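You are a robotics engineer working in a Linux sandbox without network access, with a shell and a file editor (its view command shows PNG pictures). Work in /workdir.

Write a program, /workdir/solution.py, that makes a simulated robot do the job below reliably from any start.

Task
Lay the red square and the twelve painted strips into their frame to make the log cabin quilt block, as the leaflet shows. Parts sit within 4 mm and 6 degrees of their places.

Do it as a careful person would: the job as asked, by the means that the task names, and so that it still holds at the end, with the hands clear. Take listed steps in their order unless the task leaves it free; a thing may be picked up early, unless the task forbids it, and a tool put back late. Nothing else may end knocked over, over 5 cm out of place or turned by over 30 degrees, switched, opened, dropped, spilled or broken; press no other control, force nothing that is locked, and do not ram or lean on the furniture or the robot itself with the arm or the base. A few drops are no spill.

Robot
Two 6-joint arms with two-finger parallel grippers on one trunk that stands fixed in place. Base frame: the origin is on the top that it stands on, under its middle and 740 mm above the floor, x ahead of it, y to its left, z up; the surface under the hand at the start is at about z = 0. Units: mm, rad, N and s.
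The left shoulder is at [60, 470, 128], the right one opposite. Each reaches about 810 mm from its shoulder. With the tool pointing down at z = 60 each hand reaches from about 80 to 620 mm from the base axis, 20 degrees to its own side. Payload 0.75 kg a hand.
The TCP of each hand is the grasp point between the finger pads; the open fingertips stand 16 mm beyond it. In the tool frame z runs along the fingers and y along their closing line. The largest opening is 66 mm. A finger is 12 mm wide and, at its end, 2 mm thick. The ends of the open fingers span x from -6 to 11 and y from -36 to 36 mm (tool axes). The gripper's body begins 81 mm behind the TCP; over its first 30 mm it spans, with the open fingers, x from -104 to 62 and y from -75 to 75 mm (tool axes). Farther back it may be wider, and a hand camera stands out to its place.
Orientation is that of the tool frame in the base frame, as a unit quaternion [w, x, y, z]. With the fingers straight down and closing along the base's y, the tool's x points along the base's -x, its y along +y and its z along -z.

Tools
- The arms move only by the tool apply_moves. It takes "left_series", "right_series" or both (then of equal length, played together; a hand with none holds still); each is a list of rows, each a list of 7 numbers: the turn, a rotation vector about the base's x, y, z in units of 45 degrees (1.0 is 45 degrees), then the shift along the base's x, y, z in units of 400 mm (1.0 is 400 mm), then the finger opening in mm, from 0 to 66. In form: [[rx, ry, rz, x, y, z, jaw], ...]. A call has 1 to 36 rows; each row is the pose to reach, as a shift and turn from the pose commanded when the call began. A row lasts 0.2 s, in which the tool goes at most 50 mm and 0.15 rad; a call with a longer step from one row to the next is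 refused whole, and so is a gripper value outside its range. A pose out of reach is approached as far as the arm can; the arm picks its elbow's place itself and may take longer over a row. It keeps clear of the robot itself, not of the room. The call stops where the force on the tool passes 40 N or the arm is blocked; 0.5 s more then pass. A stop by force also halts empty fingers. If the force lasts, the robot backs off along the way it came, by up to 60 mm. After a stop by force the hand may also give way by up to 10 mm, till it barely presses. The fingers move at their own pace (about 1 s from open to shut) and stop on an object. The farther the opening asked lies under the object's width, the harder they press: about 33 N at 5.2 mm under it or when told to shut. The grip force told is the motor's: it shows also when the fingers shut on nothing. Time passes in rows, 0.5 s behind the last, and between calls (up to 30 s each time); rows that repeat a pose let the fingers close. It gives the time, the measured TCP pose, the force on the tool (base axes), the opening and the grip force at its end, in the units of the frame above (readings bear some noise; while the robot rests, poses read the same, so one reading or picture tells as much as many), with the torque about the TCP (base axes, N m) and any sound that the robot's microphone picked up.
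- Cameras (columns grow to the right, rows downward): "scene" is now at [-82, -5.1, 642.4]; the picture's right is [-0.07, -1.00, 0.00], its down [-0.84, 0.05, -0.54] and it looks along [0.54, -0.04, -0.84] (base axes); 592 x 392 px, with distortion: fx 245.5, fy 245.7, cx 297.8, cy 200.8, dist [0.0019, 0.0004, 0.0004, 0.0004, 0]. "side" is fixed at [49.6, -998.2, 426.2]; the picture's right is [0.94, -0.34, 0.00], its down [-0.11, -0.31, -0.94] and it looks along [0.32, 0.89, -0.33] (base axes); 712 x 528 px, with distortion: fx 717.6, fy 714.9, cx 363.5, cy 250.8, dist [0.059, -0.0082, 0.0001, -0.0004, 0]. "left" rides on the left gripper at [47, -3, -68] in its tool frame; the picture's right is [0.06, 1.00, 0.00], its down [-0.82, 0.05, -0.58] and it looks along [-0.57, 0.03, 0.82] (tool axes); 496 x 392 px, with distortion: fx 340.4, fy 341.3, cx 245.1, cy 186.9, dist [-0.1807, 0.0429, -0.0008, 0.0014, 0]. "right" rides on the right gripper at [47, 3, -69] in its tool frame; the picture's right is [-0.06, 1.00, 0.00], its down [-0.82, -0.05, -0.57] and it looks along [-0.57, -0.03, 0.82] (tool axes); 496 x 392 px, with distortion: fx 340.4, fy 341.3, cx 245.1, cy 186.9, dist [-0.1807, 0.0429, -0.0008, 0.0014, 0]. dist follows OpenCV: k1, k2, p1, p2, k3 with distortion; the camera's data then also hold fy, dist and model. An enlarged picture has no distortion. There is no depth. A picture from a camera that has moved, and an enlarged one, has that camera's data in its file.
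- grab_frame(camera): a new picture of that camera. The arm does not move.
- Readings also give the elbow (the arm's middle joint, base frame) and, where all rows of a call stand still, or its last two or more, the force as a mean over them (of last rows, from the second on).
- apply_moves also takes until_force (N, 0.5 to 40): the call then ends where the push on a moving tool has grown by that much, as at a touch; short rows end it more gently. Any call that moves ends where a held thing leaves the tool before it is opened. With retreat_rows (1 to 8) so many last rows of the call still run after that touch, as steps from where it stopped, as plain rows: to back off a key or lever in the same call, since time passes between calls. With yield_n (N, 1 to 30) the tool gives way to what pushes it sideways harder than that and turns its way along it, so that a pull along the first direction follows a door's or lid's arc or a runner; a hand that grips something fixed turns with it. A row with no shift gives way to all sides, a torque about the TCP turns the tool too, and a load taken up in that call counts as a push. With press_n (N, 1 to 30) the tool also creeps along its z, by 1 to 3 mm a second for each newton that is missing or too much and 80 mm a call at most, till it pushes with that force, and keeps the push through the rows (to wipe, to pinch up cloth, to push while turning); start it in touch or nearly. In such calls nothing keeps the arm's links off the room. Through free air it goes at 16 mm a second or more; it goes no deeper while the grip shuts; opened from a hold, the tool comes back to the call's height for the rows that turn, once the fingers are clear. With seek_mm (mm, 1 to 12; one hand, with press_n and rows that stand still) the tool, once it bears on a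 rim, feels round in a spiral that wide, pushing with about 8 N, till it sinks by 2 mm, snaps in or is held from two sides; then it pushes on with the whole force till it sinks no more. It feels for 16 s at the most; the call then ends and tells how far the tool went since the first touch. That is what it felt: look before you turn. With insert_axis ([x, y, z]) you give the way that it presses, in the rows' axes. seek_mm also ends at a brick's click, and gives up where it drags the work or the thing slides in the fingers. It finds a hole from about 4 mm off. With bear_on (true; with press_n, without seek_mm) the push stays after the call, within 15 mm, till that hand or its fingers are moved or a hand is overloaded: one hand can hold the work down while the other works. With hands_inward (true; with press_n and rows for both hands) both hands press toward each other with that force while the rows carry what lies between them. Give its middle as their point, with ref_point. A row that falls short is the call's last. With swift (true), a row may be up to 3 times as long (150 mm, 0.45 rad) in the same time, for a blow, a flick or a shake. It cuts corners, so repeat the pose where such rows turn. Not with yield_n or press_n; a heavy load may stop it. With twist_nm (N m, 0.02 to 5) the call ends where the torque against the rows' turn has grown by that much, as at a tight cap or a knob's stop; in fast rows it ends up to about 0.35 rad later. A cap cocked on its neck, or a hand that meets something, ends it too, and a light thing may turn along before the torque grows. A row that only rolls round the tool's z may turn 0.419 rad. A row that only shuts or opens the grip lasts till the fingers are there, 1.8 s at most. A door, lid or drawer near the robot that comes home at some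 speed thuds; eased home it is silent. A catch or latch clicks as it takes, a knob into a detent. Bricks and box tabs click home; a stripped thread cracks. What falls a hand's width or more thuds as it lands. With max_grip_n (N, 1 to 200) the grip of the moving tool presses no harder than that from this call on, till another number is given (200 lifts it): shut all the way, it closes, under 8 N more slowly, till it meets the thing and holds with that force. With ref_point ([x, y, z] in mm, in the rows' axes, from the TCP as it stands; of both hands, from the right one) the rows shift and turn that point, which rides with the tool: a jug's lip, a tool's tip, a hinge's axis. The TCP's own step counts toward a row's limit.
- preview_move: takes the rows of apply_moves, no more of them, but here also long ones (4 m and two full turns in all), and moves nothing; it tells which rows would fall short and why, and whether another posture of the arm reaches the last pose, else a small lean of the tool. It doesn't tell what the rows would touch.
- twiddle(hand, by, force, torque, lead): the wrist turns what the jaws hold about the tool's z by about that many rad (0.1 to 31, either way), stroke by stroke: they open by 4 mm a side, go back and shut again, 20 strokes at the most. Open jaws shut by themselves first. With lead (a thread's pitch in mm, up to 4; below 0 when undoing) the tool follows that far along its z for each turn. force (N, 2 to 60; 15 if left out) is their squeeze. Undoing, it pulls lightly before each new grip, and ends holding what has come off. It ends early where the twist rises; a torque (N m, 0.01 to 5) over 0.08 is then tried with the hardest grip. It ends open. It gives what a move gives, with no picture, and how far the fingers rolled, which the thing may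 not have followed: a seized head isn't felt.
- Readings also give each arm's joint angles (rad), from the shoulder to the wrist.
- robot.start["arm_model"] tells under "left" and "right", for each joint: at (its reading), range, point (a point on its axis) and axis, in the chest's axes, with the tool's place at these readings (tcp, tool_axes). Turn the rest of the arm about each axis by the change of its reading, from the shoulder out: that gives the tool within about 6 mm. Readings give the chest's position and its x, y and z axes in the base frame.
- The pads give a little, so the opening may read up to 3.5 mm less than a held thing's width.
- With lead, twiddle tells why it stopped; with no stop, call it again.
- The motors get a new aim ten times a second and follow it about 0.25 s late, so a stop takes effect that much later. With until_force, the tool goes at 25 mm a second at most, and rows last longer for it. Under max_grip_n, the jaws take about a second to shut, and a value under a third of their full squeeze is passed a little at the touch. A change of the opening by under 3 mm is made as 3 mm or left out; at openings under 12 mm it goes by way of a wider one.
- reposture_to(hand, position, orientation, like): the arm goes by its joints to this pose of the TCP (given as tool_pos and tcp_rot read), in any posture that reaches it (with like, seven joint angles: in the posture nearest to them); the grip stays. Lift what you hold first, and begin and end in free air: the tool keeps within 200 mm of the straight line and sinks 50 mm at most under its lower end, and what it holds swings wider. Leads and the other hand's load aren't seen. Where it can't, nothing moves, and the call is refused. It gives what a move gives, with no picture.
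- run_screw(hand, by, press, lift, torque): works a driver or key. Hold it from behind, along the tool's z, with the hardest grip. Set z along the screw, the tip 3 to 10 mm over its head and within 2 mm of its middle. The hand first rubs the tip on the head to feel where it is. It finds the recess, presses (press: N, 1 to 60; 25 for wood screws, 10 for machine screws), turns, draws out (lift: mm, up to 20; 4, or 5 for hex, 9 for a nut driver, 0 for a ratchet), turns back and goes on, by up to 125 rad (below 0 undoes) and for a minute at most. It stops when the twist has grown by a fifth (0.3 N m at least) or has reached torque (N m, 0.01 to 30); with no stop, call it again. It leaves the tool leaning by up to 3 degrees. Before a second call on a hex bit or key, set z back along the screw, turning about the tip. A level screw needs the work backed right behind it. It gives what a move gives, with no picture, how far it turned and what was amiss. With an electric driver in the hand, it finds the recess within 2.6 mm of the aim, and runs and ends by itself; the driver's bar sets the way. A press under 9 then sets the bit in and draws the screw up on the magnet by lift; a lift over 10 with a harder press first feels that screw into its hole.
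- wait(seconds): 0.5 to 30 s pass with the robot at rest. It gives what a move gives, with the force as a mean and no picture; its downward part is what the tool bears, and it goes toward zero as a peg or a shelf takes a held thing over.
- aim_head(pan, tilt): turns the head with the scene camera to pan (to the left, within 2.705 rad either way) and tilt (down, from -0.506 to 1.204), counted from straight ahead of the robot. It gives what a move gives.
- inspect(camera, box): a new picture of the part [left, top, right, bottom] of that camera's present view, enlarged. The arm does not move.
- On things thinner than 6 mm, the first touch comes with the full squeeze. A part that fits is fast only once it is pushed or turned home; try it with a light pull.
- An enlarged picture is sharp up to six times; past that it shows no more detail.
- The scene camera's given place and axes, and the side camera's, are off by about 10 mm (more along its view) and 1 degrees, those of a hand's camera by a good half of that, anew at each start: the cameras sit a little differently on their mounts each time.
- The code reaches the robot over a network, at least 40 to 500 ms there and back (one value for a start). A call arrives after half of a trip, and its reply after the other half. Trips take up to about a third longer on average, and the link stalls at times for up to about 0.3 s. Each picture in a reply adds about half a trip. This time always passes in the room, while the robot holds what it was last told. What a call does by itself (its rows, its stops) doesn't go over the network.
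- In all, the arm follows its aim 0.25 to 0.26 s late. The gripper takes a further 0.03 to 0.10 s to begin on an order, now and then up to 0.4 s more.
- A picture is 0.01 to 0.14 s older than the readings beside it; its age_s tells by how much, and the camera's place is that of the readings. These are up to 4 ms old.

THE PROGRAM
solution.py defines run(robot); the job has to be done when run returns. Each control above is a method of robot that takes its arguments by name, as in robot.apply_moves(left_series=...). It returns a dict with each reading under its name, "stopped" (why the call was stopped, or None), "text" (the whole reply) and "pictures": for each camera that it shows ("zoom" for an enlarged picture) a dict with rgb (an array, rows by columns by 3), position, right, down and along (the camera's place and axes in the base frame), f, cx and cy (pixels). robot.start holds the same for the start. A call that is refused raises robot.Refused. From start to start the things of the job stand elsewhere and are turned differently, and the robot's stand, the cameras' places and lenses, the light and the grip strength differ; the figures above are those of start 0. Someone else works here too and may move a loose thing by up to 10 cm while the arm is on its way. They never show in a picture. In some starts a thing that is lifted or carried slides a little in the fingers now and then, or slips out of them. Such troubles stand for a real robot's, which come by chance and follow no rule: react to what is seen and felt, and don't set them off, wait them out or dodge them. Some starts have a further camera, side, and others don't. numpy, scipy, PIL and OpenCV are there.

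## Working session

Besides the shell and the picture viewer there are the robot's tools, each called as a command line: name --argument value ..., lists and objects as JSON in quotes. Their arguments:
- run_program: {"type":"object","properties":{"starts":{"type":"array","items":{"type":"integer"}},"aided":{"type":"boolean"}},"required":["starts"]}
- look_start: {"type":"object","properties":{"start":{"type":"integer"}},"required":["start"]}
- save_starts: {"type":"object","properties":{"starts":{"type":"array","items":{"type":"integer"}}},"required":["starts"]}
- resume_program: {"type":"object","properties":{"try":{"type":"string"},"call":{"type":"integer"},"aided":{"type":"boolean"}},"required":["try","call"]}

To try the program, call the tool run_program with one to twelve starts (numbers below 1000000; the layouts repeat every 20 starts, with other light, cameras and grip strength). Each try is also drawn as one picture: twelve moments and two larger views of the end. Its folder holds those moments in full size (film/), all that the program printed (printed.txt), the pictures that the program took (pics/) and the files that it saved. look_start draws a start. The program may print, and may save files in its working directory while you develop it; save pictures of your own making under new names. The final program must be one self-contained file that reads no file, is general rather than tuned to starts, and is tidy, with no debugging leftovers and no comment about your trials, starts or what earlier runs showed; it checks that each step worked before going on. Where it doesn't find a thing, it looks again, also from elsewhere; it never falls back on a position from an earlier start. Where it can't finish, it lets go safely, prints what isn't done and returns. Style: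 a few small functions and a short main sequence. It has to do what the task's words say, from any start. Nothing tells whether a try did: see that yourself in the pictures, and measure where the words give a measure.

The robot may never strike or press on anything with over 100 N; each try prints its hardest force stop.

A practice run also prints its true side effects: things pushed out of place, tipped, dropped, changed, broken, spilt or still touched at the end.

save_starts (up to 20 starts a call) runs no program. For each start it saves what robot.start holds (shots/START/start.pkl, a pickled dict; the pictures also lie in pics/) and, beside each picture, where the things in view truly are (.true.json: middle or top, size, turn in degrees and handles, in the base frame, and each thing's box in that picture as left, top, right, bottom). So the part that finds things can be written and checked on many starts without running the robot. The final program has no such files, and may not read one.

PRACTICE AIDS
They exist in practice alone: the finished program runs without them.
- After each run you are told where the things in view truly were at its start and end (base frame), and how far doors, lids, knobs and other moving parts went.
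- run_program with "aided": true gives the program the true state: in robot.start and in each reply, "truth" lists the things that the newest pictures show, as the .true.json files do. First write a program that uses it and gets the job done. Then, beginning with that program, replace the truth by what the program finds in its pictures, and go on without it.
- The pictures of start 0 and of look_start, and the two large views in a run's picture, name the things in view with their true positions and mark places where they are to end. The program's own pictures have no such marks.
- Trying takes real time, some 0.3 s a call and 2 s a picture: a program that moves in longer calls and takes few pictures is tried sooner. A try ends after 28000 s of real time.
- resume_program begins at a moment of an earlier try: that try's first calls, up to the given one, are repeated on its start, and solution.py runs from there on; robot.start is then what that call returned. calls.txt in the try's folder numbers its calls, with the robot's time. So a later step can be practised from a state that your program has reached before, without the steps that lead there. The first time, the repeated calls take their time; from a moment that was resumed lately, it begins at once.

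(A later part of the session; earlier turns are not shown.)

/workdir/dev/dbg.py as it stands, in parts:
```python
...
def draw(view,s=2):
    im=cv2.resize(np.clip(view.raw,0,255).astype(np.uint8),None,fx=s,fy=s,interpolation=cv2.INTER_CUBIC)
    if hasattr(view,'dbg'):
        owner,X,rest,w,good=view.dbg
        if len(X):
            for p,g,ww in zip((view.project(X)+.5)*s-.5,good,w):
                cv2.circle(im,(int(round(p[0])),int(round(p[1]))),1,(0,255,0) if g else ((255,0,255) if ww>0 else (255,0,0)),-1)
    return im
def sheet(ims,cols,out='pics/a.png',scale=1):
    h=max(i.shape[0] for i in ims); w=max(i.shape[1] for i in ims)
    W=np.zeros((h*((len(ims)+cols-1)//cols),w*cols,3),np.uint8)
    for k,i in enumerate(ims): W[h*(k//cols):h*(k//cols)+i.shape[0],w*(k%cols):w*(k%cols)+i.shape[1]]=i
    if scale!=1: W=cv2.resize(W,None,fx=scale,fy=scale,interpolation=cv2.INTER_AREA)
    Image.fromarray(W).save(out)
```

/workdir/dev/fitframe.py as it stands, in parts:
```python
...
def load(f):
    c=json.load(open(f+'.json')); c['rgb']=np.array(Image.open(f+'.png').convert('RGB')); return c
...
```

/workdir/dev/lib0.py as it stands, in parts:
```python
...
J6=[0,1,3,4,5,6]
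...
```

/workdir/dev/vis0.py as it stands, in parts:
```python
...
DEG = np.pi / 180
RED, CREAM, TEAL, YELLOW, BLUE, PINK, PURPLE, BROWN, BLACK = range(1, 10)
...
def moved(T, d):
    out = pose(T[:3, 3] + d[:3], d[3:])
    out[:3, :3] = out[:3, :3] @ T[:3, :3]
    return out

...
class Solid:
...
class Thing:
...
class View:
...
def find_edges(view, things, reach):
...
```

```bash
cd /workdir; cat > dev/t4.py <<'EOF'
import sys; sys.path.insert(0,'dev')
from t1 import *; from lib0 import Kin,J6,Rot
from scipy.optimize import least_squares
D=pickle.load(open('runs/005_start0/log.pkl','rb'))
for l in [l for l in D['log'] if l['tag']=='left'][:7]:
    Tt=np.eye(4); Tt[:3,:3]=l['R']; Tt[:3,3]=l['p']; M=np.linalg.inv(Tt)@View(l['pic'],[150]*3).T; print(M[:3,3],Rot.from_matrix(M[:3,:3]).as_rotvec(degrees=True),l['q'])
L=[l for l in pickle.load(open('runs/003_start0/log.pkl','rb')) if l['tag'] in('f','jaw22','jaw0')]
def fingers(w,s):
    xa,xb,t0,t1,yi,dy=s
    c=np.array([(x,w/2+dy+y,16) for x in (-6,6) for y in (0,t0)]+[(x,w/2+dy+y,-9) for x in (xa,xb) for y in (yi,t1)])
    return [Thing('f%d'%k,BLACK,[Solid(c*(1,k,1),spacing=1)],np.eye(4)) for k in (1,-1)]
def obs(v,th,reach):
    o,X,sl,off,w=find_edges(v,th,reach); k=(w>0)&(X[:,2]>-7); return o[k],X[k],sl[k],off[k]
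V=[View(l['pic'],[155,147,133]) for l in L]
l=L[0]; Tt=np.eye(4); Tt[:3,:3]=l['R']; Tt[:3,3]=l['p']; M0=np.linalg.inv(Tt)@V[0].T
x=np.r_[.4,6.6,-4.7,0,0,0, -9,14,2,10,0.5,0]
sig=np.r_[5,5,5,.005,.005,.005,9,9,1,9,2,1]; x0=x.copy()
for it,reach in enumerate((25,20,14,10,6,4,3,3)):
    Js=[];rs=[]
    for v,l in zip(V[:2],L[:2]):
        v.T=moved(M0,x[:6]); th=fingers(l['w'],x[6:]); o,X,sl,off=obs(v,th,reach)
        J=np.zeros((len(X),12)); J[:,:6]=-np.c_[sl,np.cross(X-v.T[:3,3],sl)]
        u=(16-X[:,2])/25; sg=np.sign(X[:,1]); yin=l['w']/2+x[11]+u*x[10]; outer=abs(X[:,1])>yin+.3
        J[:,6]=sl[:,0]*u*(X[:,0]<0); J[:,7]=sl[:,0]*u*(X[:,0]>0); J[:,8]=sl[:,1]*sg*(1-u)*outer; J[:,9]=sl[:,1]*sg*u*outer; J[:,10]=sl[:,1]*sg*u*~outer; J[:,11]=sl[:,1]*sg
        Js.append(J); rs.append(off); v.dbg=(o,X,off,off*0+1,abs(off)<1)
    J=np.concatenate(Js); r=np.concatenate(rs)
    s=least_squares(lambda d:np.r_[(J@d-r)/.7,(x+d-x0)/sig],np.zeros(12),loss='soft_l1'); x=x+s.x
    print(x[:3],x[3:6]/DEG,x[6:],len(r),np.std(J@s.x-r))
sheet([draw(v)[150:650] for v in V[:2]],2,scale=.8)
EOF
python3 dev/t4.py
```

```text
[ 46.79  -1.74 -68.4 ] [-28.04 -26.49  83.56] [1.08 0.55 0.   0.97 0.   1.62 1.07]
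[ 46.82  -1.79 -68.38] [-28.09 -26.36  83.62] [1.08 0.57 0.   1.2  0.   1.37 1.07]
[ 46.21  -2.91 -68.32] [-28.03 -26.38  83.63] [ 1.09  0.57  0.    1.07 -0.02  1.52  2.65]
[ 48.29  -3.   -68.23] [-28.08 -26.43  83.66] [ 1.08  0.57  0.    1.07  0.02  1.52 -0.49]
[ 47.6   -1.76 -68.56] [-27.96 -26.54  83.67] [ 1.15  0.38  0.    1.47 -0.23  1.03  0.71]
[ 47.18  -1.62 -68.59] [-28.01 -26.4   83.64] [0.65 0.34 0.   1.35 0.01 1.48 0.65]
[ 47.03  -1.65 -68.28] [-28.01 -26.46  83.61] [0.65 0.37 0.   1.52 0.01 1.24 0.64]
[-2.48  5.56 -6.29] [-0.65  0.04  0.1 ] [-11.08  11.28   0.37  10.89   1.06   0.82] 196 1.2635881464897798
[-2.33  5.3  -7.54] [-0.77 -0.08  0.06] [-10.04  10.99  -0.94  10.23   0.6    0.89] 197 1.0523327413210062
[-2.65  5.   -7.9 ] [-0.94 -0.05  0.  ] [-10.12  10.5   -3.99   9.45  -0.6    1.9 ] 186 0.6107902903563022
[-3.8   5.86 -6.29] [-0.48 -0.08  0.21] [-12.     9.12 -11.14   8.82  -2.53   4.43] 182 0.525139712489759
[-3.2   6.5  -3.75] [-0.06 -0.02  0.3 ] [-12.47  10.62 -20.13   2.36  -7.59  10.94] 99 0.2754676353627985
[-0.07  6.26 -9.51] [-0.08 -0.02  0.16] [ -7.08  13.09 -11.88  10.97   0.03   1.07] 62 1.6899105561540766
[-9.98  6.29 19.73] [-0.08 -0.01  0.26] [-9.   11.48  1.14 22.38  0.5  -0.68] 89 0.6077386729189528
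[-4.39  6.22  6.35] [-0.09 -0.01  0.21] [-9.   10.96  4.85 11.75  0.5   3.67] 47 0.1423952374755058
```

View /workdir/pics/a.png

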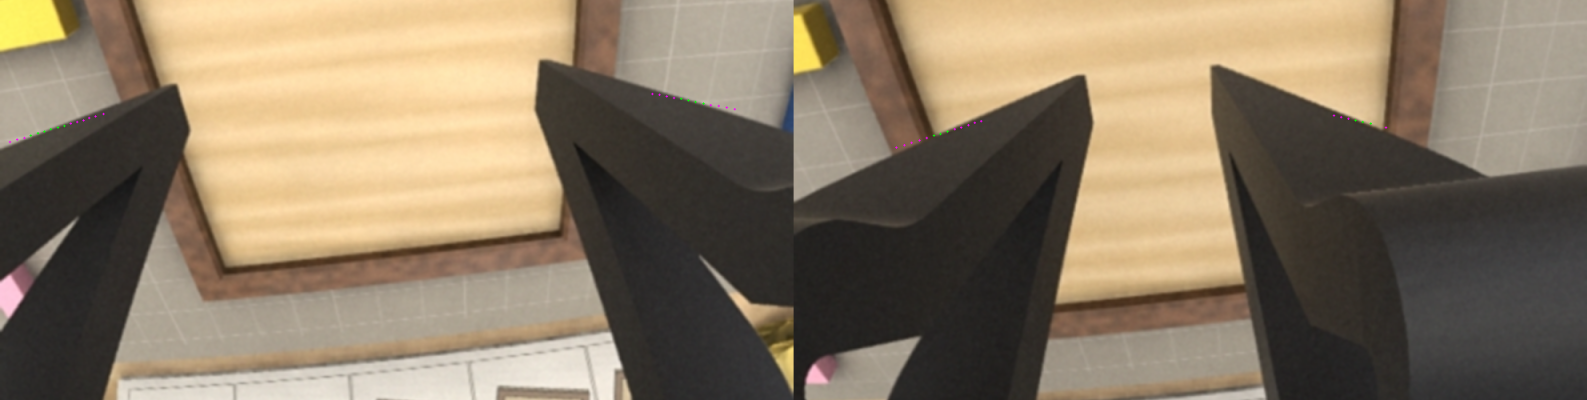

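```bash
cd /workdir; cat > dev/t5.py <<'EOF'
import sys; sys.path.insert(0,'dev')
from t1 import *; from lib0 import Kin,J6,Rot
L=[l for l in pickle.load(open('runs/003_start0/log.pkl','rb')) if l['tag'] in('f','jaw22','jaw0')]
l=L[0]; Tt=np.eye(4); Tt[:3,:3]=l['R']; Tt[:3,3]=l['p']; M0=np.linalg.inv(Tt)@View(l['pic'],[150]*3).T
print(M0)
pts={}
for l in L[:2]:
    p=l['pic']; g=cv2.resize(p['rgb'].astype(np.float32).mean(2),None,fx=6,fy=6,interpolation=cv2.INTER_CUBIC)
    v=View(p,[155,147,133]); m=cv2.resize(cv2.dilate((v.label==BLACK).astype(np.uint8),np.ones((3,3))),None,fx=6,fy=6,interpolation=0)
    m=((g<118)&(m>0)).astype(np.uint8)
    for c in cv2.findContours(m,cv2.RETR_EXTERNAL,cv2.CHAIN_APPROX_NONE)[0]:
        if cv2.contourArea(c)<1e5: continue
        a=(cv2.approxPolyDP(c,7,True)[:,0]+.5)/6-.5
        K=np.array([[p['f'],0,p['cx']],[0,p['fy'],p['cy']],[0,0,1]])
        a=a[(a[:,0]>2)&(a[:,0]<493)|(a[:,1]<260)]
        n=cv2.undistortPointsIter(a[:,None].astype(float),K,p['dist'],None,None,(3,50,1e-6))[:,0]
        d=np.c_[n,np.ones(len(n))]@M0[:3,:3].T
        print(l['w'])
        for q,dd in zip(a,d): print('   ',q,'dx/dz %.4f dy/dz %.4f'%(dd[0]/dd[2],dd[1]/dd[2]))
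EOF
python3 dev/t5.py
```

```text
[[ -0.06  -0.82  -0.57  47.36]
 [  1.    -0.05  -0.03   2.84]
 [  0.    -0.57   0.82 -68.39]
 [  0.     0.     0.     1.  ]]
65.9
    [109.42 127.08] dx/dz -0.4341 dy/dz -0.4752
    [ 97.58 128.58] dx/dz -0.4358 dy/dz -0.5183
    [ 92.42 132.58] dx/dz -0.4486 dy/dz -0.5411
    [ 81.42 136.58] dx/dz -0.4598 dy/dz -0.5859
    [ 76.58 136.58] dx/dz -0.4583 dy/dz -0.6038
    [ 73.42 139.25] dx/dz -0.4672 dy/dz -0.6190
    [ -0.42 167.92] dx/dz -0.5576 dy/dz -0.9765
    [ -0.42 249.42] dx/dz -0.9913 dy/dz -1.2173
    [ 13.58 239.42] dx/dz -0.9278 dy/dz -1.1011
    [ 16.42 239.42] dx/dz -0.9279 dy/dz -1.0854
    [ 16.75 237.08] dx/dz -0.9138 dy/dz -1.0761
    [ 47.92 211.08] dx/dz -0.7734 dy/dz -0.8488
    [ 23.75 245.08] dx/dz -0.9631 dy/dz -1.0634
    [ 20.58 245.58] dx/dz -0.9662 dy/dz -1.0826
    [ 20.58 250.42] dx/dz -0.9971 dy/dz -1.0989
    [ 45.42 391.42] dx/dz -2.6214 dy/dz -1.7779
    [ 59.42 345.58] dx/dz -1.8422 dy/dz -1.2760
    [ 62.42 346.42] dx/dz -1.8502 dy/dz -1.2582
    [ 66.58 352.42] dx/dz -1.9254 dy/dz -1.2627
    [ 69.42 352.42] dx/dz -1.9227 dy/dz -1.2408
    [ 68.42 343.58] dx/dz -1.8095 dy/dz -1.1971
    [ 61.42 334.42] dx/dz -1.7053 dy/dz -1.1979
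    [ 64.42 320.58] dx/dz -1.5539 dy/dz -1.1087
    [ 99.75 209.92] dx/dz -0.7769 dy/dz -0.6168
    [102.42 206.42] dx/dz -0.7603 dy/dz -0.6001
    [105.42 190.58] dx/dz -0.6868 dy/dz -0.5644
    [112.42 171.58] dx/dz -0.6060 dy/dz -0.5126
    [114.42 170.42] dx/dz -0.6017 dy/dz -0.5036
    [118.25 156.42] dx/dz -0.5462 dy/dz -0.4737
65.9
    [337.58 112.58] dx/dz -0.4312 dy/dz 0.2678
    [334.75 145.75] dx/dz -0.5504 dy/dz 0.2681
    [350.92 190.42] dx/dz -0.7392 dy/dz 0.3456
    [352.58 199.42] dx/dz -0.7814 dy/dz 0.3572
    [354.58 199.58] dx/dz -0.7827 dy/dz 0.3651
    [356.58 203.58] dx/dz -0.8024 dy/dz 0.3755
    [357.58 211.42] dx/dz -0.8413 dy/dz 0.3848
    [359.58 212.58] dx/dz -0.8477 dy/dz 0.3937
    [359.58 216.42] dx/dz -0.8673 dy/dz 0.3965
    [366.58 233.58] dx/dz -0.9619 dy/dz 0.4399
    [365.58 236.08] dx/dz -0.9757 dy/dz 0.4379
    [380.58 276.58] dx/dz -1.2433 dy/dz 0.5547
    [379.92 279.92] dx/dz -1.2675 dy/dz 0.5564
    [388.58 303.25] dx/dz -1.4624 dy/dz 0.6424
    [394.42 325.92] dx/dz -1.6866 dy/dz 0.7277
    [397.58 330.58] dx/dz -1.7406 dy/dz 0.7598
    [402.58 354.25] dx/dz -2.0391 dy/dz 0.8692
    [405.42 359.08] dx/dz -2.1120 dy/dz 0.9081
    [414.58 391.42] dx/dz -2.6954 dy/dz 1.1456
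    [480.58 293.75] dx/dz -1.4675 dy/dz 1.1675
    [480.42 289.58] dx/dz -1.4295 dy/dz 1.1504
    [477.42 284.58] dx/dz -1.3826 dy/dz 1.1128
    [466.08 273.75] dx/dz -1.2831 dy/dz 1.0081
    [436.75 235.08] dx/dz -0.9996 dy/dz 0.7604
    [468.58 264.08] dx/dz -1.2116 dy/dz 0.9944
    [495.42 156.58] dx/dz -0.6186 dy/dz 0.8972
    [381.58 122.58] dx/dz -0.4711 dy/dz 0.4185
    [379.42 120.58] dx/dz -0.4638 dy/dz 0.4100
    [364.58 118.58] dx/dz -0.4551 dy/dz 0.3588
    [362.42 116.58] dx/dz -0.4479 dy/dz 0.3507
    [344.58 112.58] dx/dz -0.4320 dy/dz 0.2905
22.6
    [181.75 123.58] dx/dz -0.4412 dy/dz -0.2304
    [173.58 122.75] dx/dz -0.4364 dy/dz -0.2564
    [ 96.42 156.58] dx/dz -0.5409 dy/dz -0.5546
    [ 87.58 158.58] dx/dz -0.5463 dy/dz -0.5906
    [ 82.42 162.58] dx/dz -0.5610 dy/dz -0.6159
    [ 60.92 170.58] dx/dz -0.5881 dy/dz -0.7139
    [ -0.42 200.58] dx/dz -0.7105 dy/dz -1.0583
    [138.92 391.42] dx/dz -2.4759 dy/dz -0.9267
    [148.75 335.08] dx/dz -1.6750 dy/dz -0.6386
    [151.42 327.92] dx/dz -1.6006 dy/dz -0.6041
    [150.42 324.58] dx/dz -1.5677 dy/dz -0.6014
    [152.25 322.08] dx/dz -1.5433 dy/dz -0.5850
    [159.42 286.08] dx/dz -1.2414 dy/dz -0.4754
    [161.42 265.58] dx/dz -1.0999 dy/dz -0.4342
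    [163.42 265.42] dx/dz -1.0991 dy/dz -0.4249
    [162.42 260.58] dx/dz -1.0681 dy/dz -0.4227
    [169.25 233.08] dx/dz -0.9087 dy/dz -0.3600
    [169.42 220.58] dx/dz -0.8432 dy/dz -0.3463
    [172.42 218.42] dx/dz -0.8328 dy/dz -0.3323
    [171.42 212.58] dx/dz -0.8037 dy/dz -0.3307
    [173.42 212.42] dx/dz -0.8032 dy/dz -0.3227
    [176.42 199.58] dx/dz -0.7429 dy/dz -0.3000
    [174.58 199.58] dx/dz -0.7425 dy/dz -0.3070
    [174.42 197.58] dx/dz -0.7333 dy/dz -0.3059
    [176.42 197.42] dx/dz -0.7329 dy/dz -0.2982
    [176.42 191.58] dx/dz -0.7066 dy/dz -0.2935
    [178.25 191.42] dx/dz -0.7063 dy/dz -0.2866
    [186.42 154.08] dx/dz -0.5537 dy/dz -0.2321
    [184.42 137.58] dx/dz -0.4916 dy/dz -0.2293
    [181.42 131.42] dx/dz -0.4687 dy/dz -0.2358
    [183.25 130.42] dx/dz -0.4656 dy/dz -0.2292
22.6
    [264.58 117.58] dx/dz -0.4376 dy/dz 0.0355
    [264.58 146.42] dx/dz -0.5408 dy/dz 0.0325
    [266.58 152.42] dx/dz -0.5639 dy/dz 0.0386
    [269.58 153.58] dx/dz -0.5690 dy/dz 0.0486
    [269.58 156.42] dx/dz -0.5799 dy/dz 0.0484
    [272.42 156.42] dx/dz -0.5805 dy/dz 0.0580
    [272.58 159.42] dx/dz -0.5922 dy/dz 0.0584
    [274.58 159.58] dx/dz -0.5933 dy/dz 0.0652
    [273.58 165.42] dx/dz -0.6163 dy/dz 0.0615
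    [278.58 168.58] dx/dz -0.6301 dy/dz 0.0786
    [278.58 172.42] dx/dz -0.6459 dy/dz 0.0786
    [280.58 173.58] dx/dz -0.6511 dy/dz 0.0856
    [280.58 185.42] dx/dz -0.7015 dy/dz 0.0856
    [269.58 185.58] dx/dz -0.6999 dy/dz 0.0462
    [271.92 201.08] dx/dz -0.7702 dy/dz 0.0536
    [273.58 202.58] dx/dz -0.7776 dy/dz 0.0597
    [272.58 204.75] dx/dz -0.7875 dy/dz 0.0559
    [279.58 238.58] dx/dz -0.9629 dy/dz 0.0824
    [280.58 253.42] dx/dz -1.0492 dy/dz 0.0869
    [282.58 253.58] dx/dz -1.0508 dy/dz 0.0953
    [284.58 273.42] dx/dz -1.1784 dy/dz 0.1056
    [307.75 391.42] dx/dz -2.4956 dy/dz 0.2967
    [495.42 177.75] dx/dz -0.7152 dy/dz 0.9345
    [435.08 185.25] dx/dz -0.7356 dy/dz 0.6767
    [396.08 166.58] dx/dz -0.6442 dy/dz 0.5006
    [383.58 162.58] dx/dz -0.6252 dy/dz 0.4505
    [382.42 160.58] dx/dz -0.6168 dy/dz 0.4448
    [375.58 159.58] dx/dz -0.6115 dy/dz 0.4190
    [270.42 117.25] dx/dz -0.4374 dy/dz 0.0539
```

```bash
cd /workdir; ls -la . dev runs; cat dev/vis0.py; cat dev/lib0.py
```

```text
.:
total 68
drwxr-xr-x  7 agent agent  4096 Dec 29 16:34 .
drwxr-xr-x 22 root  root   4096 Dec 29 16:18 ..
-rw-r--r--  1 agent agent 29692 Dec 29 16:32 all.txt
drwxr-xr-x  2 agent agent  4096 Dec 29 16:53 dev
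drwxr-xr-x  2 agent agent  4096 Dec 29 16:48 pics
drwxr-xr-x  7 agent agent  4096 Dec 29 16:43 runs
drwxr-xr-x 22 agent agent  4096 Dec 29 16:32 shots
-rw-r--r--  1 agent agent  5362 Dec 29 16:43 solution.py
drwxr-xr-x  3 agent agent  4096 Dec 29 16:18 start0

dev:
total 136
drwxr-xr-x 2 agent agent  4096 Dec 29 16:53 .
drwxr-xr-x 7 agent agent  4096 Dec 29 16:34 ..
-rw-r--r-- 1 agent agent  1621 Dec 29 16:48 col1.py
-rw-r--r-- 1 agent agent  1080 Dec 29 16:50 dbg.py
-rw-r--r-- 1 agent agent  1275 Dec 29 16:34 e1.py
-rw-r--r-- 1 agent agent   988 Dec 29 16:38 e2.py
-rw-r--r-- 1 agent agent  2123 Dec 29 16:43 e3.py
-rw-r--r-- 1 agent agent  1657 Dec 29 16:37 fitframe.py
-rw-r--r-- 1 agent agent  3239 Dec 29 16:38 lib0.py
-rw-r--r-- 1 agent agent 30108 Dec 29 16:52 res_005_start0.pkl
-rw-r--r-- 1 agent agent 30108 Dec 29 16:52 res_005_start13.pkl
-rw-r--r-- 1 agent agent   412 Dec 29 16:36 sheet.py
-rw-r--r-- 1 agent agent  2089 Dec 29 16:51 t1.py
-rw-r--r-- 1 agent agent  1657 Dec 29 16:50 t2.py
-rw-r--r-- 1 agent agent  1754 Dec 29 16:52 t3.py
-rw-r--r-- 1 agent agent  1952 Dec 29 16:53 t4.py
-rw-r--r-- 1 agent agent  1158 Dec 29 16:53 t5.py
-rw-r--r-- 1 agent agent 11732 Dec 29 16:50 vis0.py

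runs:
total 28
drwxr-xr-x 7 agent agent 4096 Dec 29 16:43 .
drwxr-xr-x 7 agent agent 4096 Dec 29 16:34 ..
drwxr-xr-x 4 agent agent 4096 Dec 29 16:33 002_start0
drwxr-xr-x 4 agent agent 4096 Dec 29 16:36 003_start0
drwxr-xr-x 4 agent agent 4096 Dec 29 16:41 004_start0
drwxr-xr-x 4 agent agent 4096 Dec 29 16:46 005_start0
drwxr-xr-x 4 agent agent 4096 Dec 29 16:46 005_start13
from itertools import combinations, product
import cv2
import numpy as np
from scipy.spatial import ConvexHull
from scipy.spatial.transform import Rotation

DEG = np.pi / 180
RED, CREAM, TEAL, YELLOW, BLUE, PINK, PURPLE, BROWN, BLACK = range(1, 10)
HSV_BOXES = {
    BLACK: ((0, 360), (0, .3), (0, 88)),
    BROWN: ((352, 392), (.17, .75), (25, 165)),
    CREAM: ((0, 360), (0, .13), (198, 999)),
    RED: ((338, 364), (.48, 1), (45, 999)),
    PINK: ((288, 338), (.12, .7), (60, 999)),
    PURPLE: ((238, 288), (.17, 1), (35, 999)),
    BLUE: ((204, 238), (.32, 1), (45, 999)),
    TEAL: ((165, 204), (.32, 1), (40, 999)),
    YELLOW: ((44, 70), (.4, 1), (70, 999))}

def pose(p=(0, 0, 0), turn=(0, 0, 0)):
    T = np.eye(4)
    T[:3, :3] = Rotation.from_rotvec(turn).as_matrix()
    T[:3, 3] = p
    return T

def apply(T, X):
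    return X @ T[:3, :3].T + T[:3, 3]

def moved(T, d):
    out = pose(T[:3, 3] + d[:3], d[3:])
    out[:3, :3] = out[:3, :3] @ T[:3, :3]
    return out

def between(A, B):
    return np.r_[B[:3, 3] - A[:3, 3], Rotation.from_matrix(B[:3, :3] @ A[:3, :3].T).as_rotvec()]

def unit(v):
    return v / np.linalg.norm(v, axis=-1, keepdims=True)

class Solid:
    def __init__(self, corners, shortest=0, spacing=3):
        self.corners = corners = np.array(corners, float)
        self.planes = np.unique(ConvexHull(corners).equations.round(5) + 0, axis=0)
        on = abs(corners @ self.planes[:, :3].T + self.planes[:, 3]) < .02
        rows = []
        for f, g in combinations(range(len(self.planes)), 2):
            ends = corners[on[:, f] & on[:, g]]
            if len(ends) == 2 and (length := np.linalg.norm(ends[1] - ends[0])) > shortest:
                along = (ends[1] - ends[0]) / length
                rows += [np.r_[ends[0] + s * along, along, f, g] for s in np.linspace(1.5, length - 1.5, int(length / spacing) + 1)]
        rows = np.reshape(rows, (-1, 8))
        self.points, self.along, self.faces = rows[:, :3], rows[:, 3:6], rows[:, 6:].astype(int)

    def entry(self, eye, X):
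        start = self.planes[:, :3] @ eye + self.planes[:, 3]
        slope = (X - eye) @ self.planes[:, :3].T
        t = -start / np.where(abs(slope) < 1e-9, 1e-9, slope)
        enter, leave = np.where(slope < 0, t, 0).max(1), np.where(slope >= 0, t, np.inf).min(1)
        return np.where(enter < leave, enter, np.inf)

def box(size, **kw):
    return Solid(list(product(*[(-s / 2, s / 2) for s in size])), **kw)

class Thing:
    def __init__(self, name, colour, solids, T=None):
        self.name, self.colour, self.solids, self.T = name, colour, solids, T

def frame_solids(inner=88.5, floor=0, lip=7, top=9, outer=104.5, ch=2):
    bar = np.array([(r, s * r, z) for r, z in ((inner, floor), (inner, lip), (inner + ch, top), (outer, top), (outer, floor)) for s in (1, -1)])
    return [Solid(apply(pose(turn=(0, 0, k * np.pi / 2)), bar), shortest=100, spacing=4) for k in range(4)]

class View:
    def __init__(self, pic, grey):
        self.f = np.array([pic['f'], pic.get('fy', pic['f'])])
        self.centre = np.array([pic['cx'], pic['cy']])
        self.dist = pic.get('dist', np.zeros(5))
        self.T = np.eye(4)
        self.T[:3, :3] = Rotation.from_matrix(np.array([pic['right'], pic['down'], pic['along']]).T).as_matrix()
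        self.T[:3, 3] = pic['position']
        self.raw = cv2.GaussianBlur(pic['rgb'].astype(np.float32), (0, 0), .7)
        self.size = np.array(self.raw.shape[1::-1])
        self.balance(grey)

    def balance(self, grey):
        rgb = self.raw * (150 / np.asarray(grey)).astype(np.float32)
        self.rgb = np.where(self.raw > 248, rgb.max(2, keepdims=True), rgb)
        hue, sat, val = cv2.split(cv2.cvtColor(self.rgb, cv2.COLOR_RGB2HSV))
        self.label = np.zeros(hue.shape, np.uint8)
        for colour, (h, s, v) in HSV_BOXES.items():
            self.label[((hue - h[0]) % 360 <= h[1] - h[0]) & (sat >= s[0]) & (sat <= s[1]) & (val >= v[0]) & (val <= v[1])] = colour
        black = (self.label == BLACK).astype(np.uint8)
        solid = cv2.dilate(cv2.morphologyEx(black, cv2.MORPH_OPEN, np.ones((13, 13))), np.ones((17, 17)))
        self.label[black > solid] = 0

    def project(self, X):
        X = (X - self.T[:3, 3]) @ self.T[:3, :3]
        x, y = np.clip(X[..., :2] / np.maximum(X[..., 2:], 1), -1.6, 1.6).T
        k1, k2, p1, p2, _ = self.dist
        r = x * x + y * y
        g = 1 + k1 * r + k2 * r * r
        return np.array([x * g + 2 * p1 * x * y + p2 * (r + 2 * x * x), y * g + p1 * (r + 2 * y * y) + 2 * p2 * x * y]).T * self.f + self.centre

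    def inside(self, uv, margin=1):
        return ((uv >= margin) & (uv <= self.size - 1 - margin)).all(-1)

    def labels(self, uv):
        u, v = np.moveaxis(np.clip(uv.round().astype(int), 0, self.size - 1), -1, 0)
        return self.label[v, u]

    def colours(self, uv):
        uv = uv.astype(np.float32)
        return cv2.remap(self.rgb, uv[..., 0], uv[..., 1], cv2.INTER_LINEAR, borderMode=cv2.BORDER_REPLICATE)

def first_hit(things, eye, X):
    best, who = np.full(len(X), np.inf), np.full(len(X), -1)
    for i, thing in enumerate(things):
        back = np.linalg.inv(thing.T)
        for solid in thing.solids:
            t = solid.entry(apply(back, eye), apply(back, X))
            who[t < best] = i
            best = np.minimum(best, t)
    return who, best

def outline(view, thing):
    eye, rows = view.T[:3, 3], []
    for solid in thing.solids:
        X, along = apply(thing.T, solid.points), solid.along @ thing.T[:3, :3].T
        normals = solid.planes[solid.faces, :3] @ thing.T[:3, :3].T
        sight = unit(X - eye)
        facing = (normals * sight[:, None]).sum(2) < 0
        top = facing & (normals[..., 2] > .72) & (thing.colour < BROWN)
        keep = (top.any(1) | ((facing.sum(1) == 1) & (thing.colour != CREAM))) & view.inside(view.project(X), 4)
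        own = np.where(top.any(1), top.argmax(1), facing.argmax(1))
        n, other = normals[np.arange(len(X)), own], normals[np.arange(len(X)), 1 - own]
        leaving = other - n * (other * n).sum(1, keepdims=True)
        out = unit(np.cross(along, sight))
        out *= np.sign((out * leaving).sum(1, keepdims=True))
        rows.append(np.c_[X, along, out, top.any(1)][keep])
    return np.concatenate(rows)

def find_edges(view, things, reach):
    eye = view.T[:3, 3]
    parts = [outline(view, t) for t in things]
    owner = np.concatenate([np.full(len(p), i) for i, p in enumerate(parts)])
    rows = np.concatenate(parts)
    colour_of = np.array([t.colour for t in things] + [0])
    X, out = rows[:, :3], rows[:, 6:9]
    step = out * np.linalg.norm(X - eye, axis=1, keepdims=True) / view.f[0]
    crease = colour_of[first_hit(things, eye, X + 2 * step)[0]] == colour_of[owner]
    keep = (first_hit(things, eye, X - 2 * step)[0] == owner) & (first_hit(things, eye, X + .01 * step)[1] > .995)
    keep &= ~crease | ((rows[:, 9] > 0) & (reach <= 4)) | (colour_of[owner] == CREAM)
    rows, owner, crease = rows[keep], owner[keep], crease[keep]
    if not len(rows):
        return owner, rows[:, :3], rows[:, :3], rows[:, 0], rows[:, 0]
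    X, colour = rows[:, :3], colour_of[owner][:, None]
    uv = view.project(X)
    slope = np.stack([view.project(X + .1 * e) - uv for e in np.eye(3)], 2) / .1
    tangent = unit(np.einsum('nij,nj->ni', slope, rows[:, 3:6]))
    normal = tangent[:, ::-1] * (1, -1)
    normal *= np.sign(np.einsum('ni,nij,nj->n', normal, slope, rows[:, 6:9]))[:, None]
    s = np.arange(-reach - 3, reach + 3.1, .5)
    line = uv[:, None] + s[:, None] * normal[:, None]
    rgb = sum(view.colours(line + k * tangent[:, None]) for k in (-1.5, 0, 1.5)) / 3
    label = view.labels(line)
    n = len(s) - 12
    at = lambda a, k: a[:, 6 + k:6 + k + n]
    change = lambda k: np.linalg.norm(at(rgb, k + 2) - at(rgb, k - 2), axis=2)
    before, here, after = change(-1), change(0), change(1)
    ok = (here >= before) & (here > after) & (here > 10) & (at(label, -4) == colour) & view.inside(at(line, 0), 3)
    ok &= np.where(crease[:, None] & (colour != CREAM), at(rgb, -3).sum(2) > at(rgb, 3).sum(2), at(label, 4) != colour)
    ok &= (colour == BLACK) | ((at(label, 4) != BLACK) & (at(label, 6) != BLACK))
    score = ok * np.minimum(here, 60) * np.exp(-(at(s[None], 0) / reach) ** 2)
    i, best = np.arange(len(X)), score.argmax(1)
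    b, h, a = before[i, best], here[i, best], after[i, best]
    offset = s[6 + best] + .25 * (a - b) / np.maximum(2 * h - a - b, 1e-6)
    found = score[i, best] > 0
    hidden = (view.labels(uv - 3 * normal) == BLACK) | (view.labels(uv + 3 * normal) == BLACK)
    keep = found | ~hidden | (colour[:, 0] == BLACK)
    return owner[keep], X[keep], np.einsum('ni,nij->nj', normal, slope)[keep], np.where(found, offset, 0)[keep], (found * np.minimum(h / 30, 1))[keep]

def fit(view, things, slack, cam_slack=None, pivot=None, reaches=(10, 6, 4, 2.5, 2.5), noise=2.):
    pivot = view.T.copy() if pivot is None else pivot
    mount = np.linalg.inv(pivot) @ view.T
    sigma = np.maximum(np.concatenate([slack.get(t.name, np.zeros(6)) for t in things] + [np.zeros(6) if cam_slack is None else cam_slack]), 1e-7)
    priors = [t.T for t in things] + [pivot]
    for reach in reaches:
        owner, X, slope, offset, weight = find_edges(view, things, reach)
        poses = [t.T for t in things] + [pivot]
        J = np.zeros((len(X), len(poses), 6))
        J[np.arange(len(X)), owner] = np.c_[slope, np.cross(X - np.array(poses)[owner, :3, 3], slope)]
        J[:, -1] = -np.c_[slope, np.cross(X - pivot[:3, 3], slope)]
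        J = J.reshape(len(X), len(sigma)) * sigma
        away = np.concatenate([between(a, b) for a, b in zip(priors, poses)]) / sigma
        d = np.zeros(len(sigma))
        for scale in (reach, reach / 2, reach / 4, reach / 4):
            w = weight / (1 + ((offset - J @ d) / scale) ** 2) / noise ** 2
            H = J.T * w @ J + np.eye(len(sigma))
            d = np.linalg.solve(H, J.T @ (w * offset) - away)
        for thing, step in zip(things, (d * sigma).reshape(-1, 6)):
            thing.T = moved(thing.T, step)
        pivot = moved(pivot, (d * sigma)[-6:])
        view.T = pivot @ mount
    rest = offset - J @ d
    good = (weight > 0) & (abs(rest) < 1.2)
    view.dbg = (owner, X, rest, weight, good)
    view.cov = np.linalg.inv(H) * sigma * sigma[:, None]
    return {t.name: (good[owner == i].sum(), (owner == i).sum()) for i, t in enumerate(things)}

def surface(view, things):
    eye, X, who = view.T[:3, 3], [], []
    for i, thing in enumerate(things):
        for solid in thing.solids:
            middle = solid.corners.mean(0)
            X.append(apply(thing.T, middle + .8 * (solid.points[::3] - middle)))
            who.append(np.full(len(X[-1]), thing.colour))
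    return np.concatenate(X), np.concatenate(who)

def swing(view, things, span):
    X, colour = surface(view, things)
    uv = view.project(X)
    near = view.inside(uv, -span)
    uv, colour = uv[near] - view.centre, colour[near]
    shifts = np.array(list(product(np.arange(-span, span + 1, 3), repeat=2)))
    best = (-np.inf,)
    for roll, zoom in product(np.arange(-6, 7, 2) * DEG * span / 45, (1 - span / 600, 1, 1 + span / 600)):
        spun = zoom * uv @ pose(turn=(0, 0, roll))[:2, :2].T + view.centre + shifts[:, None]
        seen = view.labels(spun)
        score = (view.inside(spun) * np.where(seen == colour, 1, np.where(seen == BLACK, 0, -.5))).sum(1) - .02 * np.linalg.norm(shifts, axis=1)
        best = max(best, (score.max(), roll, zoom, *shifts[score.argmax()]))
    _, roll, zoom, du, dv = best
    depth = np.median(np.linalg.norm(X[near] - view.T[:3, 3], axis=1))
    view.T = view.T @ pose((0, 0, depth * (1 - 1 / zoom)), (dv / view.f[0], -du / view.f[0], -roll))
import numpy as np, pickle
from scipy.spatial.transform import Rotation as Rot
np.set_printoptions(precision=2,suppress=True,linewidth=200)
DOWN=np.diag([-1.,1,-1])
def down(yaw): return Rot.from_euler('z',yaw,degrees=True).as_matrix()@DOWN
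class Arm:
    def __init__(s,robot,hand):
        s.robot=robot; s.hand=hand; s.take(robot.start); s.cp=s.p.copy(); s.cR=s.R.copy(); s.jaw=66; s.log=[]
    def take(s,r):
        s.r=r; s.p=np.array(r[s.hand+'_tool_pos']); q=r[s.hand+'_tcp_rot']; s.R=Rot.from_quat(q,scalar_first=True).as_matrix()
        s.q=np.array(r[s.hand+'_joint angles']); s.F=np.array(r[s.hand+'_wrist_force'])
    def go(s,p=None,R=None,jaw=None,step=40,hold=0,**kw):
        p=s.cp if p is None else np.array(p,float); R=s.cR if R is None else R
        if jaw is not None: s.jaw=jaw
        d=p-s.cp; w=Rot.from_matrix(R@s.cR.T).as_rotvec()
        n=int(max(1,np.ceil(np.linalg.norm(d)/step),np.ceil(np.linalg.norm(w)/0.14)))
        rows=[[*(w*(i+1)/n/(np.pi/4)),*(d*(i+1)/n/400),s.jaw] for i in range(n)]
        rows+= [rows[-1]]*hold
        r=s.robot.apply_moves(**{s.hand+'_series':[[float(v) for v in x] for x in rows]},**kw)
        s.cp=p.copy(); s.cR=R.copy(); s.take(r); return r
    def wait(s,t):
        s.take(s.robot.wait(seconds=t))
    def say(s,tag=''):
        print(tag,'t',s.r['t'],'cmd',s.cp,'err',s.p-s.cp,'rot',Rot.from_matrix(s.R@s.cR.T).as_rotvec(degrees=True),'F',s.F,'w',s.r[s.hand+'_width'],s.r[s.hand+'_gripper_force'],s.r['stopped'])
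    def pic(s,tag,box=None):
        r=s.robot.grab_frame(camera=s.hand) if box is None else s.robot.inspect(camera=s.hand,box=box)
        pc=r['pictures'][s.hand if box is None else 'zoom']
        s.log.append(dict(tag=tag,pic=pc,p=s.p,R=s.R,q=s.q,cp=s.cp,cR=s.cR,truth=r.get('truth'),w=s.r[s.hand+'_width']))
        return pc
J6=[0,1,3,4,5,6]
class Kin:
    def __init__(s,start,hand):
        m=start['arm_model'][hand]; o=np.array(start['chest position'])
        s.q0=np.array(m['at'])[J6]; s.pt=np.array(m['point'])[J6]+o; s.ax=np.array(m['axis'])[J6]; s.ax/=np.linalg.norm(s.ax,axis=1)[:,None]
        s.T0=np.eye(4); s.T0[:3,:3]=Rot.from_matrix(np.array(m['tool_axes']).T).as_matrix(); s.T0[:3,3]=np.array(m['tcp'])+o
    def fk(s,q,jac=False):
        T=np.eye(4); A=[];P=[]
        for a,p,d in zip(s.ax,s.pt,q-s.q0):
            A.append(T[:3,:3]@a); P.append(T[:3,:3]@p+T[:3,3])
            M=np.eye(4); M[:3,:3]=Rot.from_rotvec(a*d).as_matrix(); M[:3,3]=p-M[:3,:3]@p; T=T@M
        T=T@s.T0
        if not jac: return T
        A=np.array(A);P=np.array(P)
        return T,np.r_[np.cross(A,T[:3,3]-P).T,A.T]
    def ik(s,p,R,q):
        q=np.array(q,float)
        for i in range(30):
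            T,J=s.fk(q,True)
            e=np.r_[p-T[:3,3],Rot.from_matrix(R@T[:3,:3].T).as_rotvec()]
            d=np.linalg.solve(J,e); q+=d*min(1,0.3/max(1e-9,abs(d).max()))
            if abs(d).max()<1e-6: break
        return q
def play(a,k,qs,**kw):
    rows=[]
    for q in qs:
        T=k.fk(q); rows.append([float(v) for v in [*(Rot.from_matrix(T[:3,:3]@a.cR.T).as_rotvec()/(np.pi/4)),*((T[:3,3]-a.cp)/400),a.jaw]])
    r=a.robot.apply_moves(**{a.hand+'_series':rows},**kw)
    a.cp=T[:3,3].copy(); a.cR=T[:3,:3].copy(); a.take(r); return r
```

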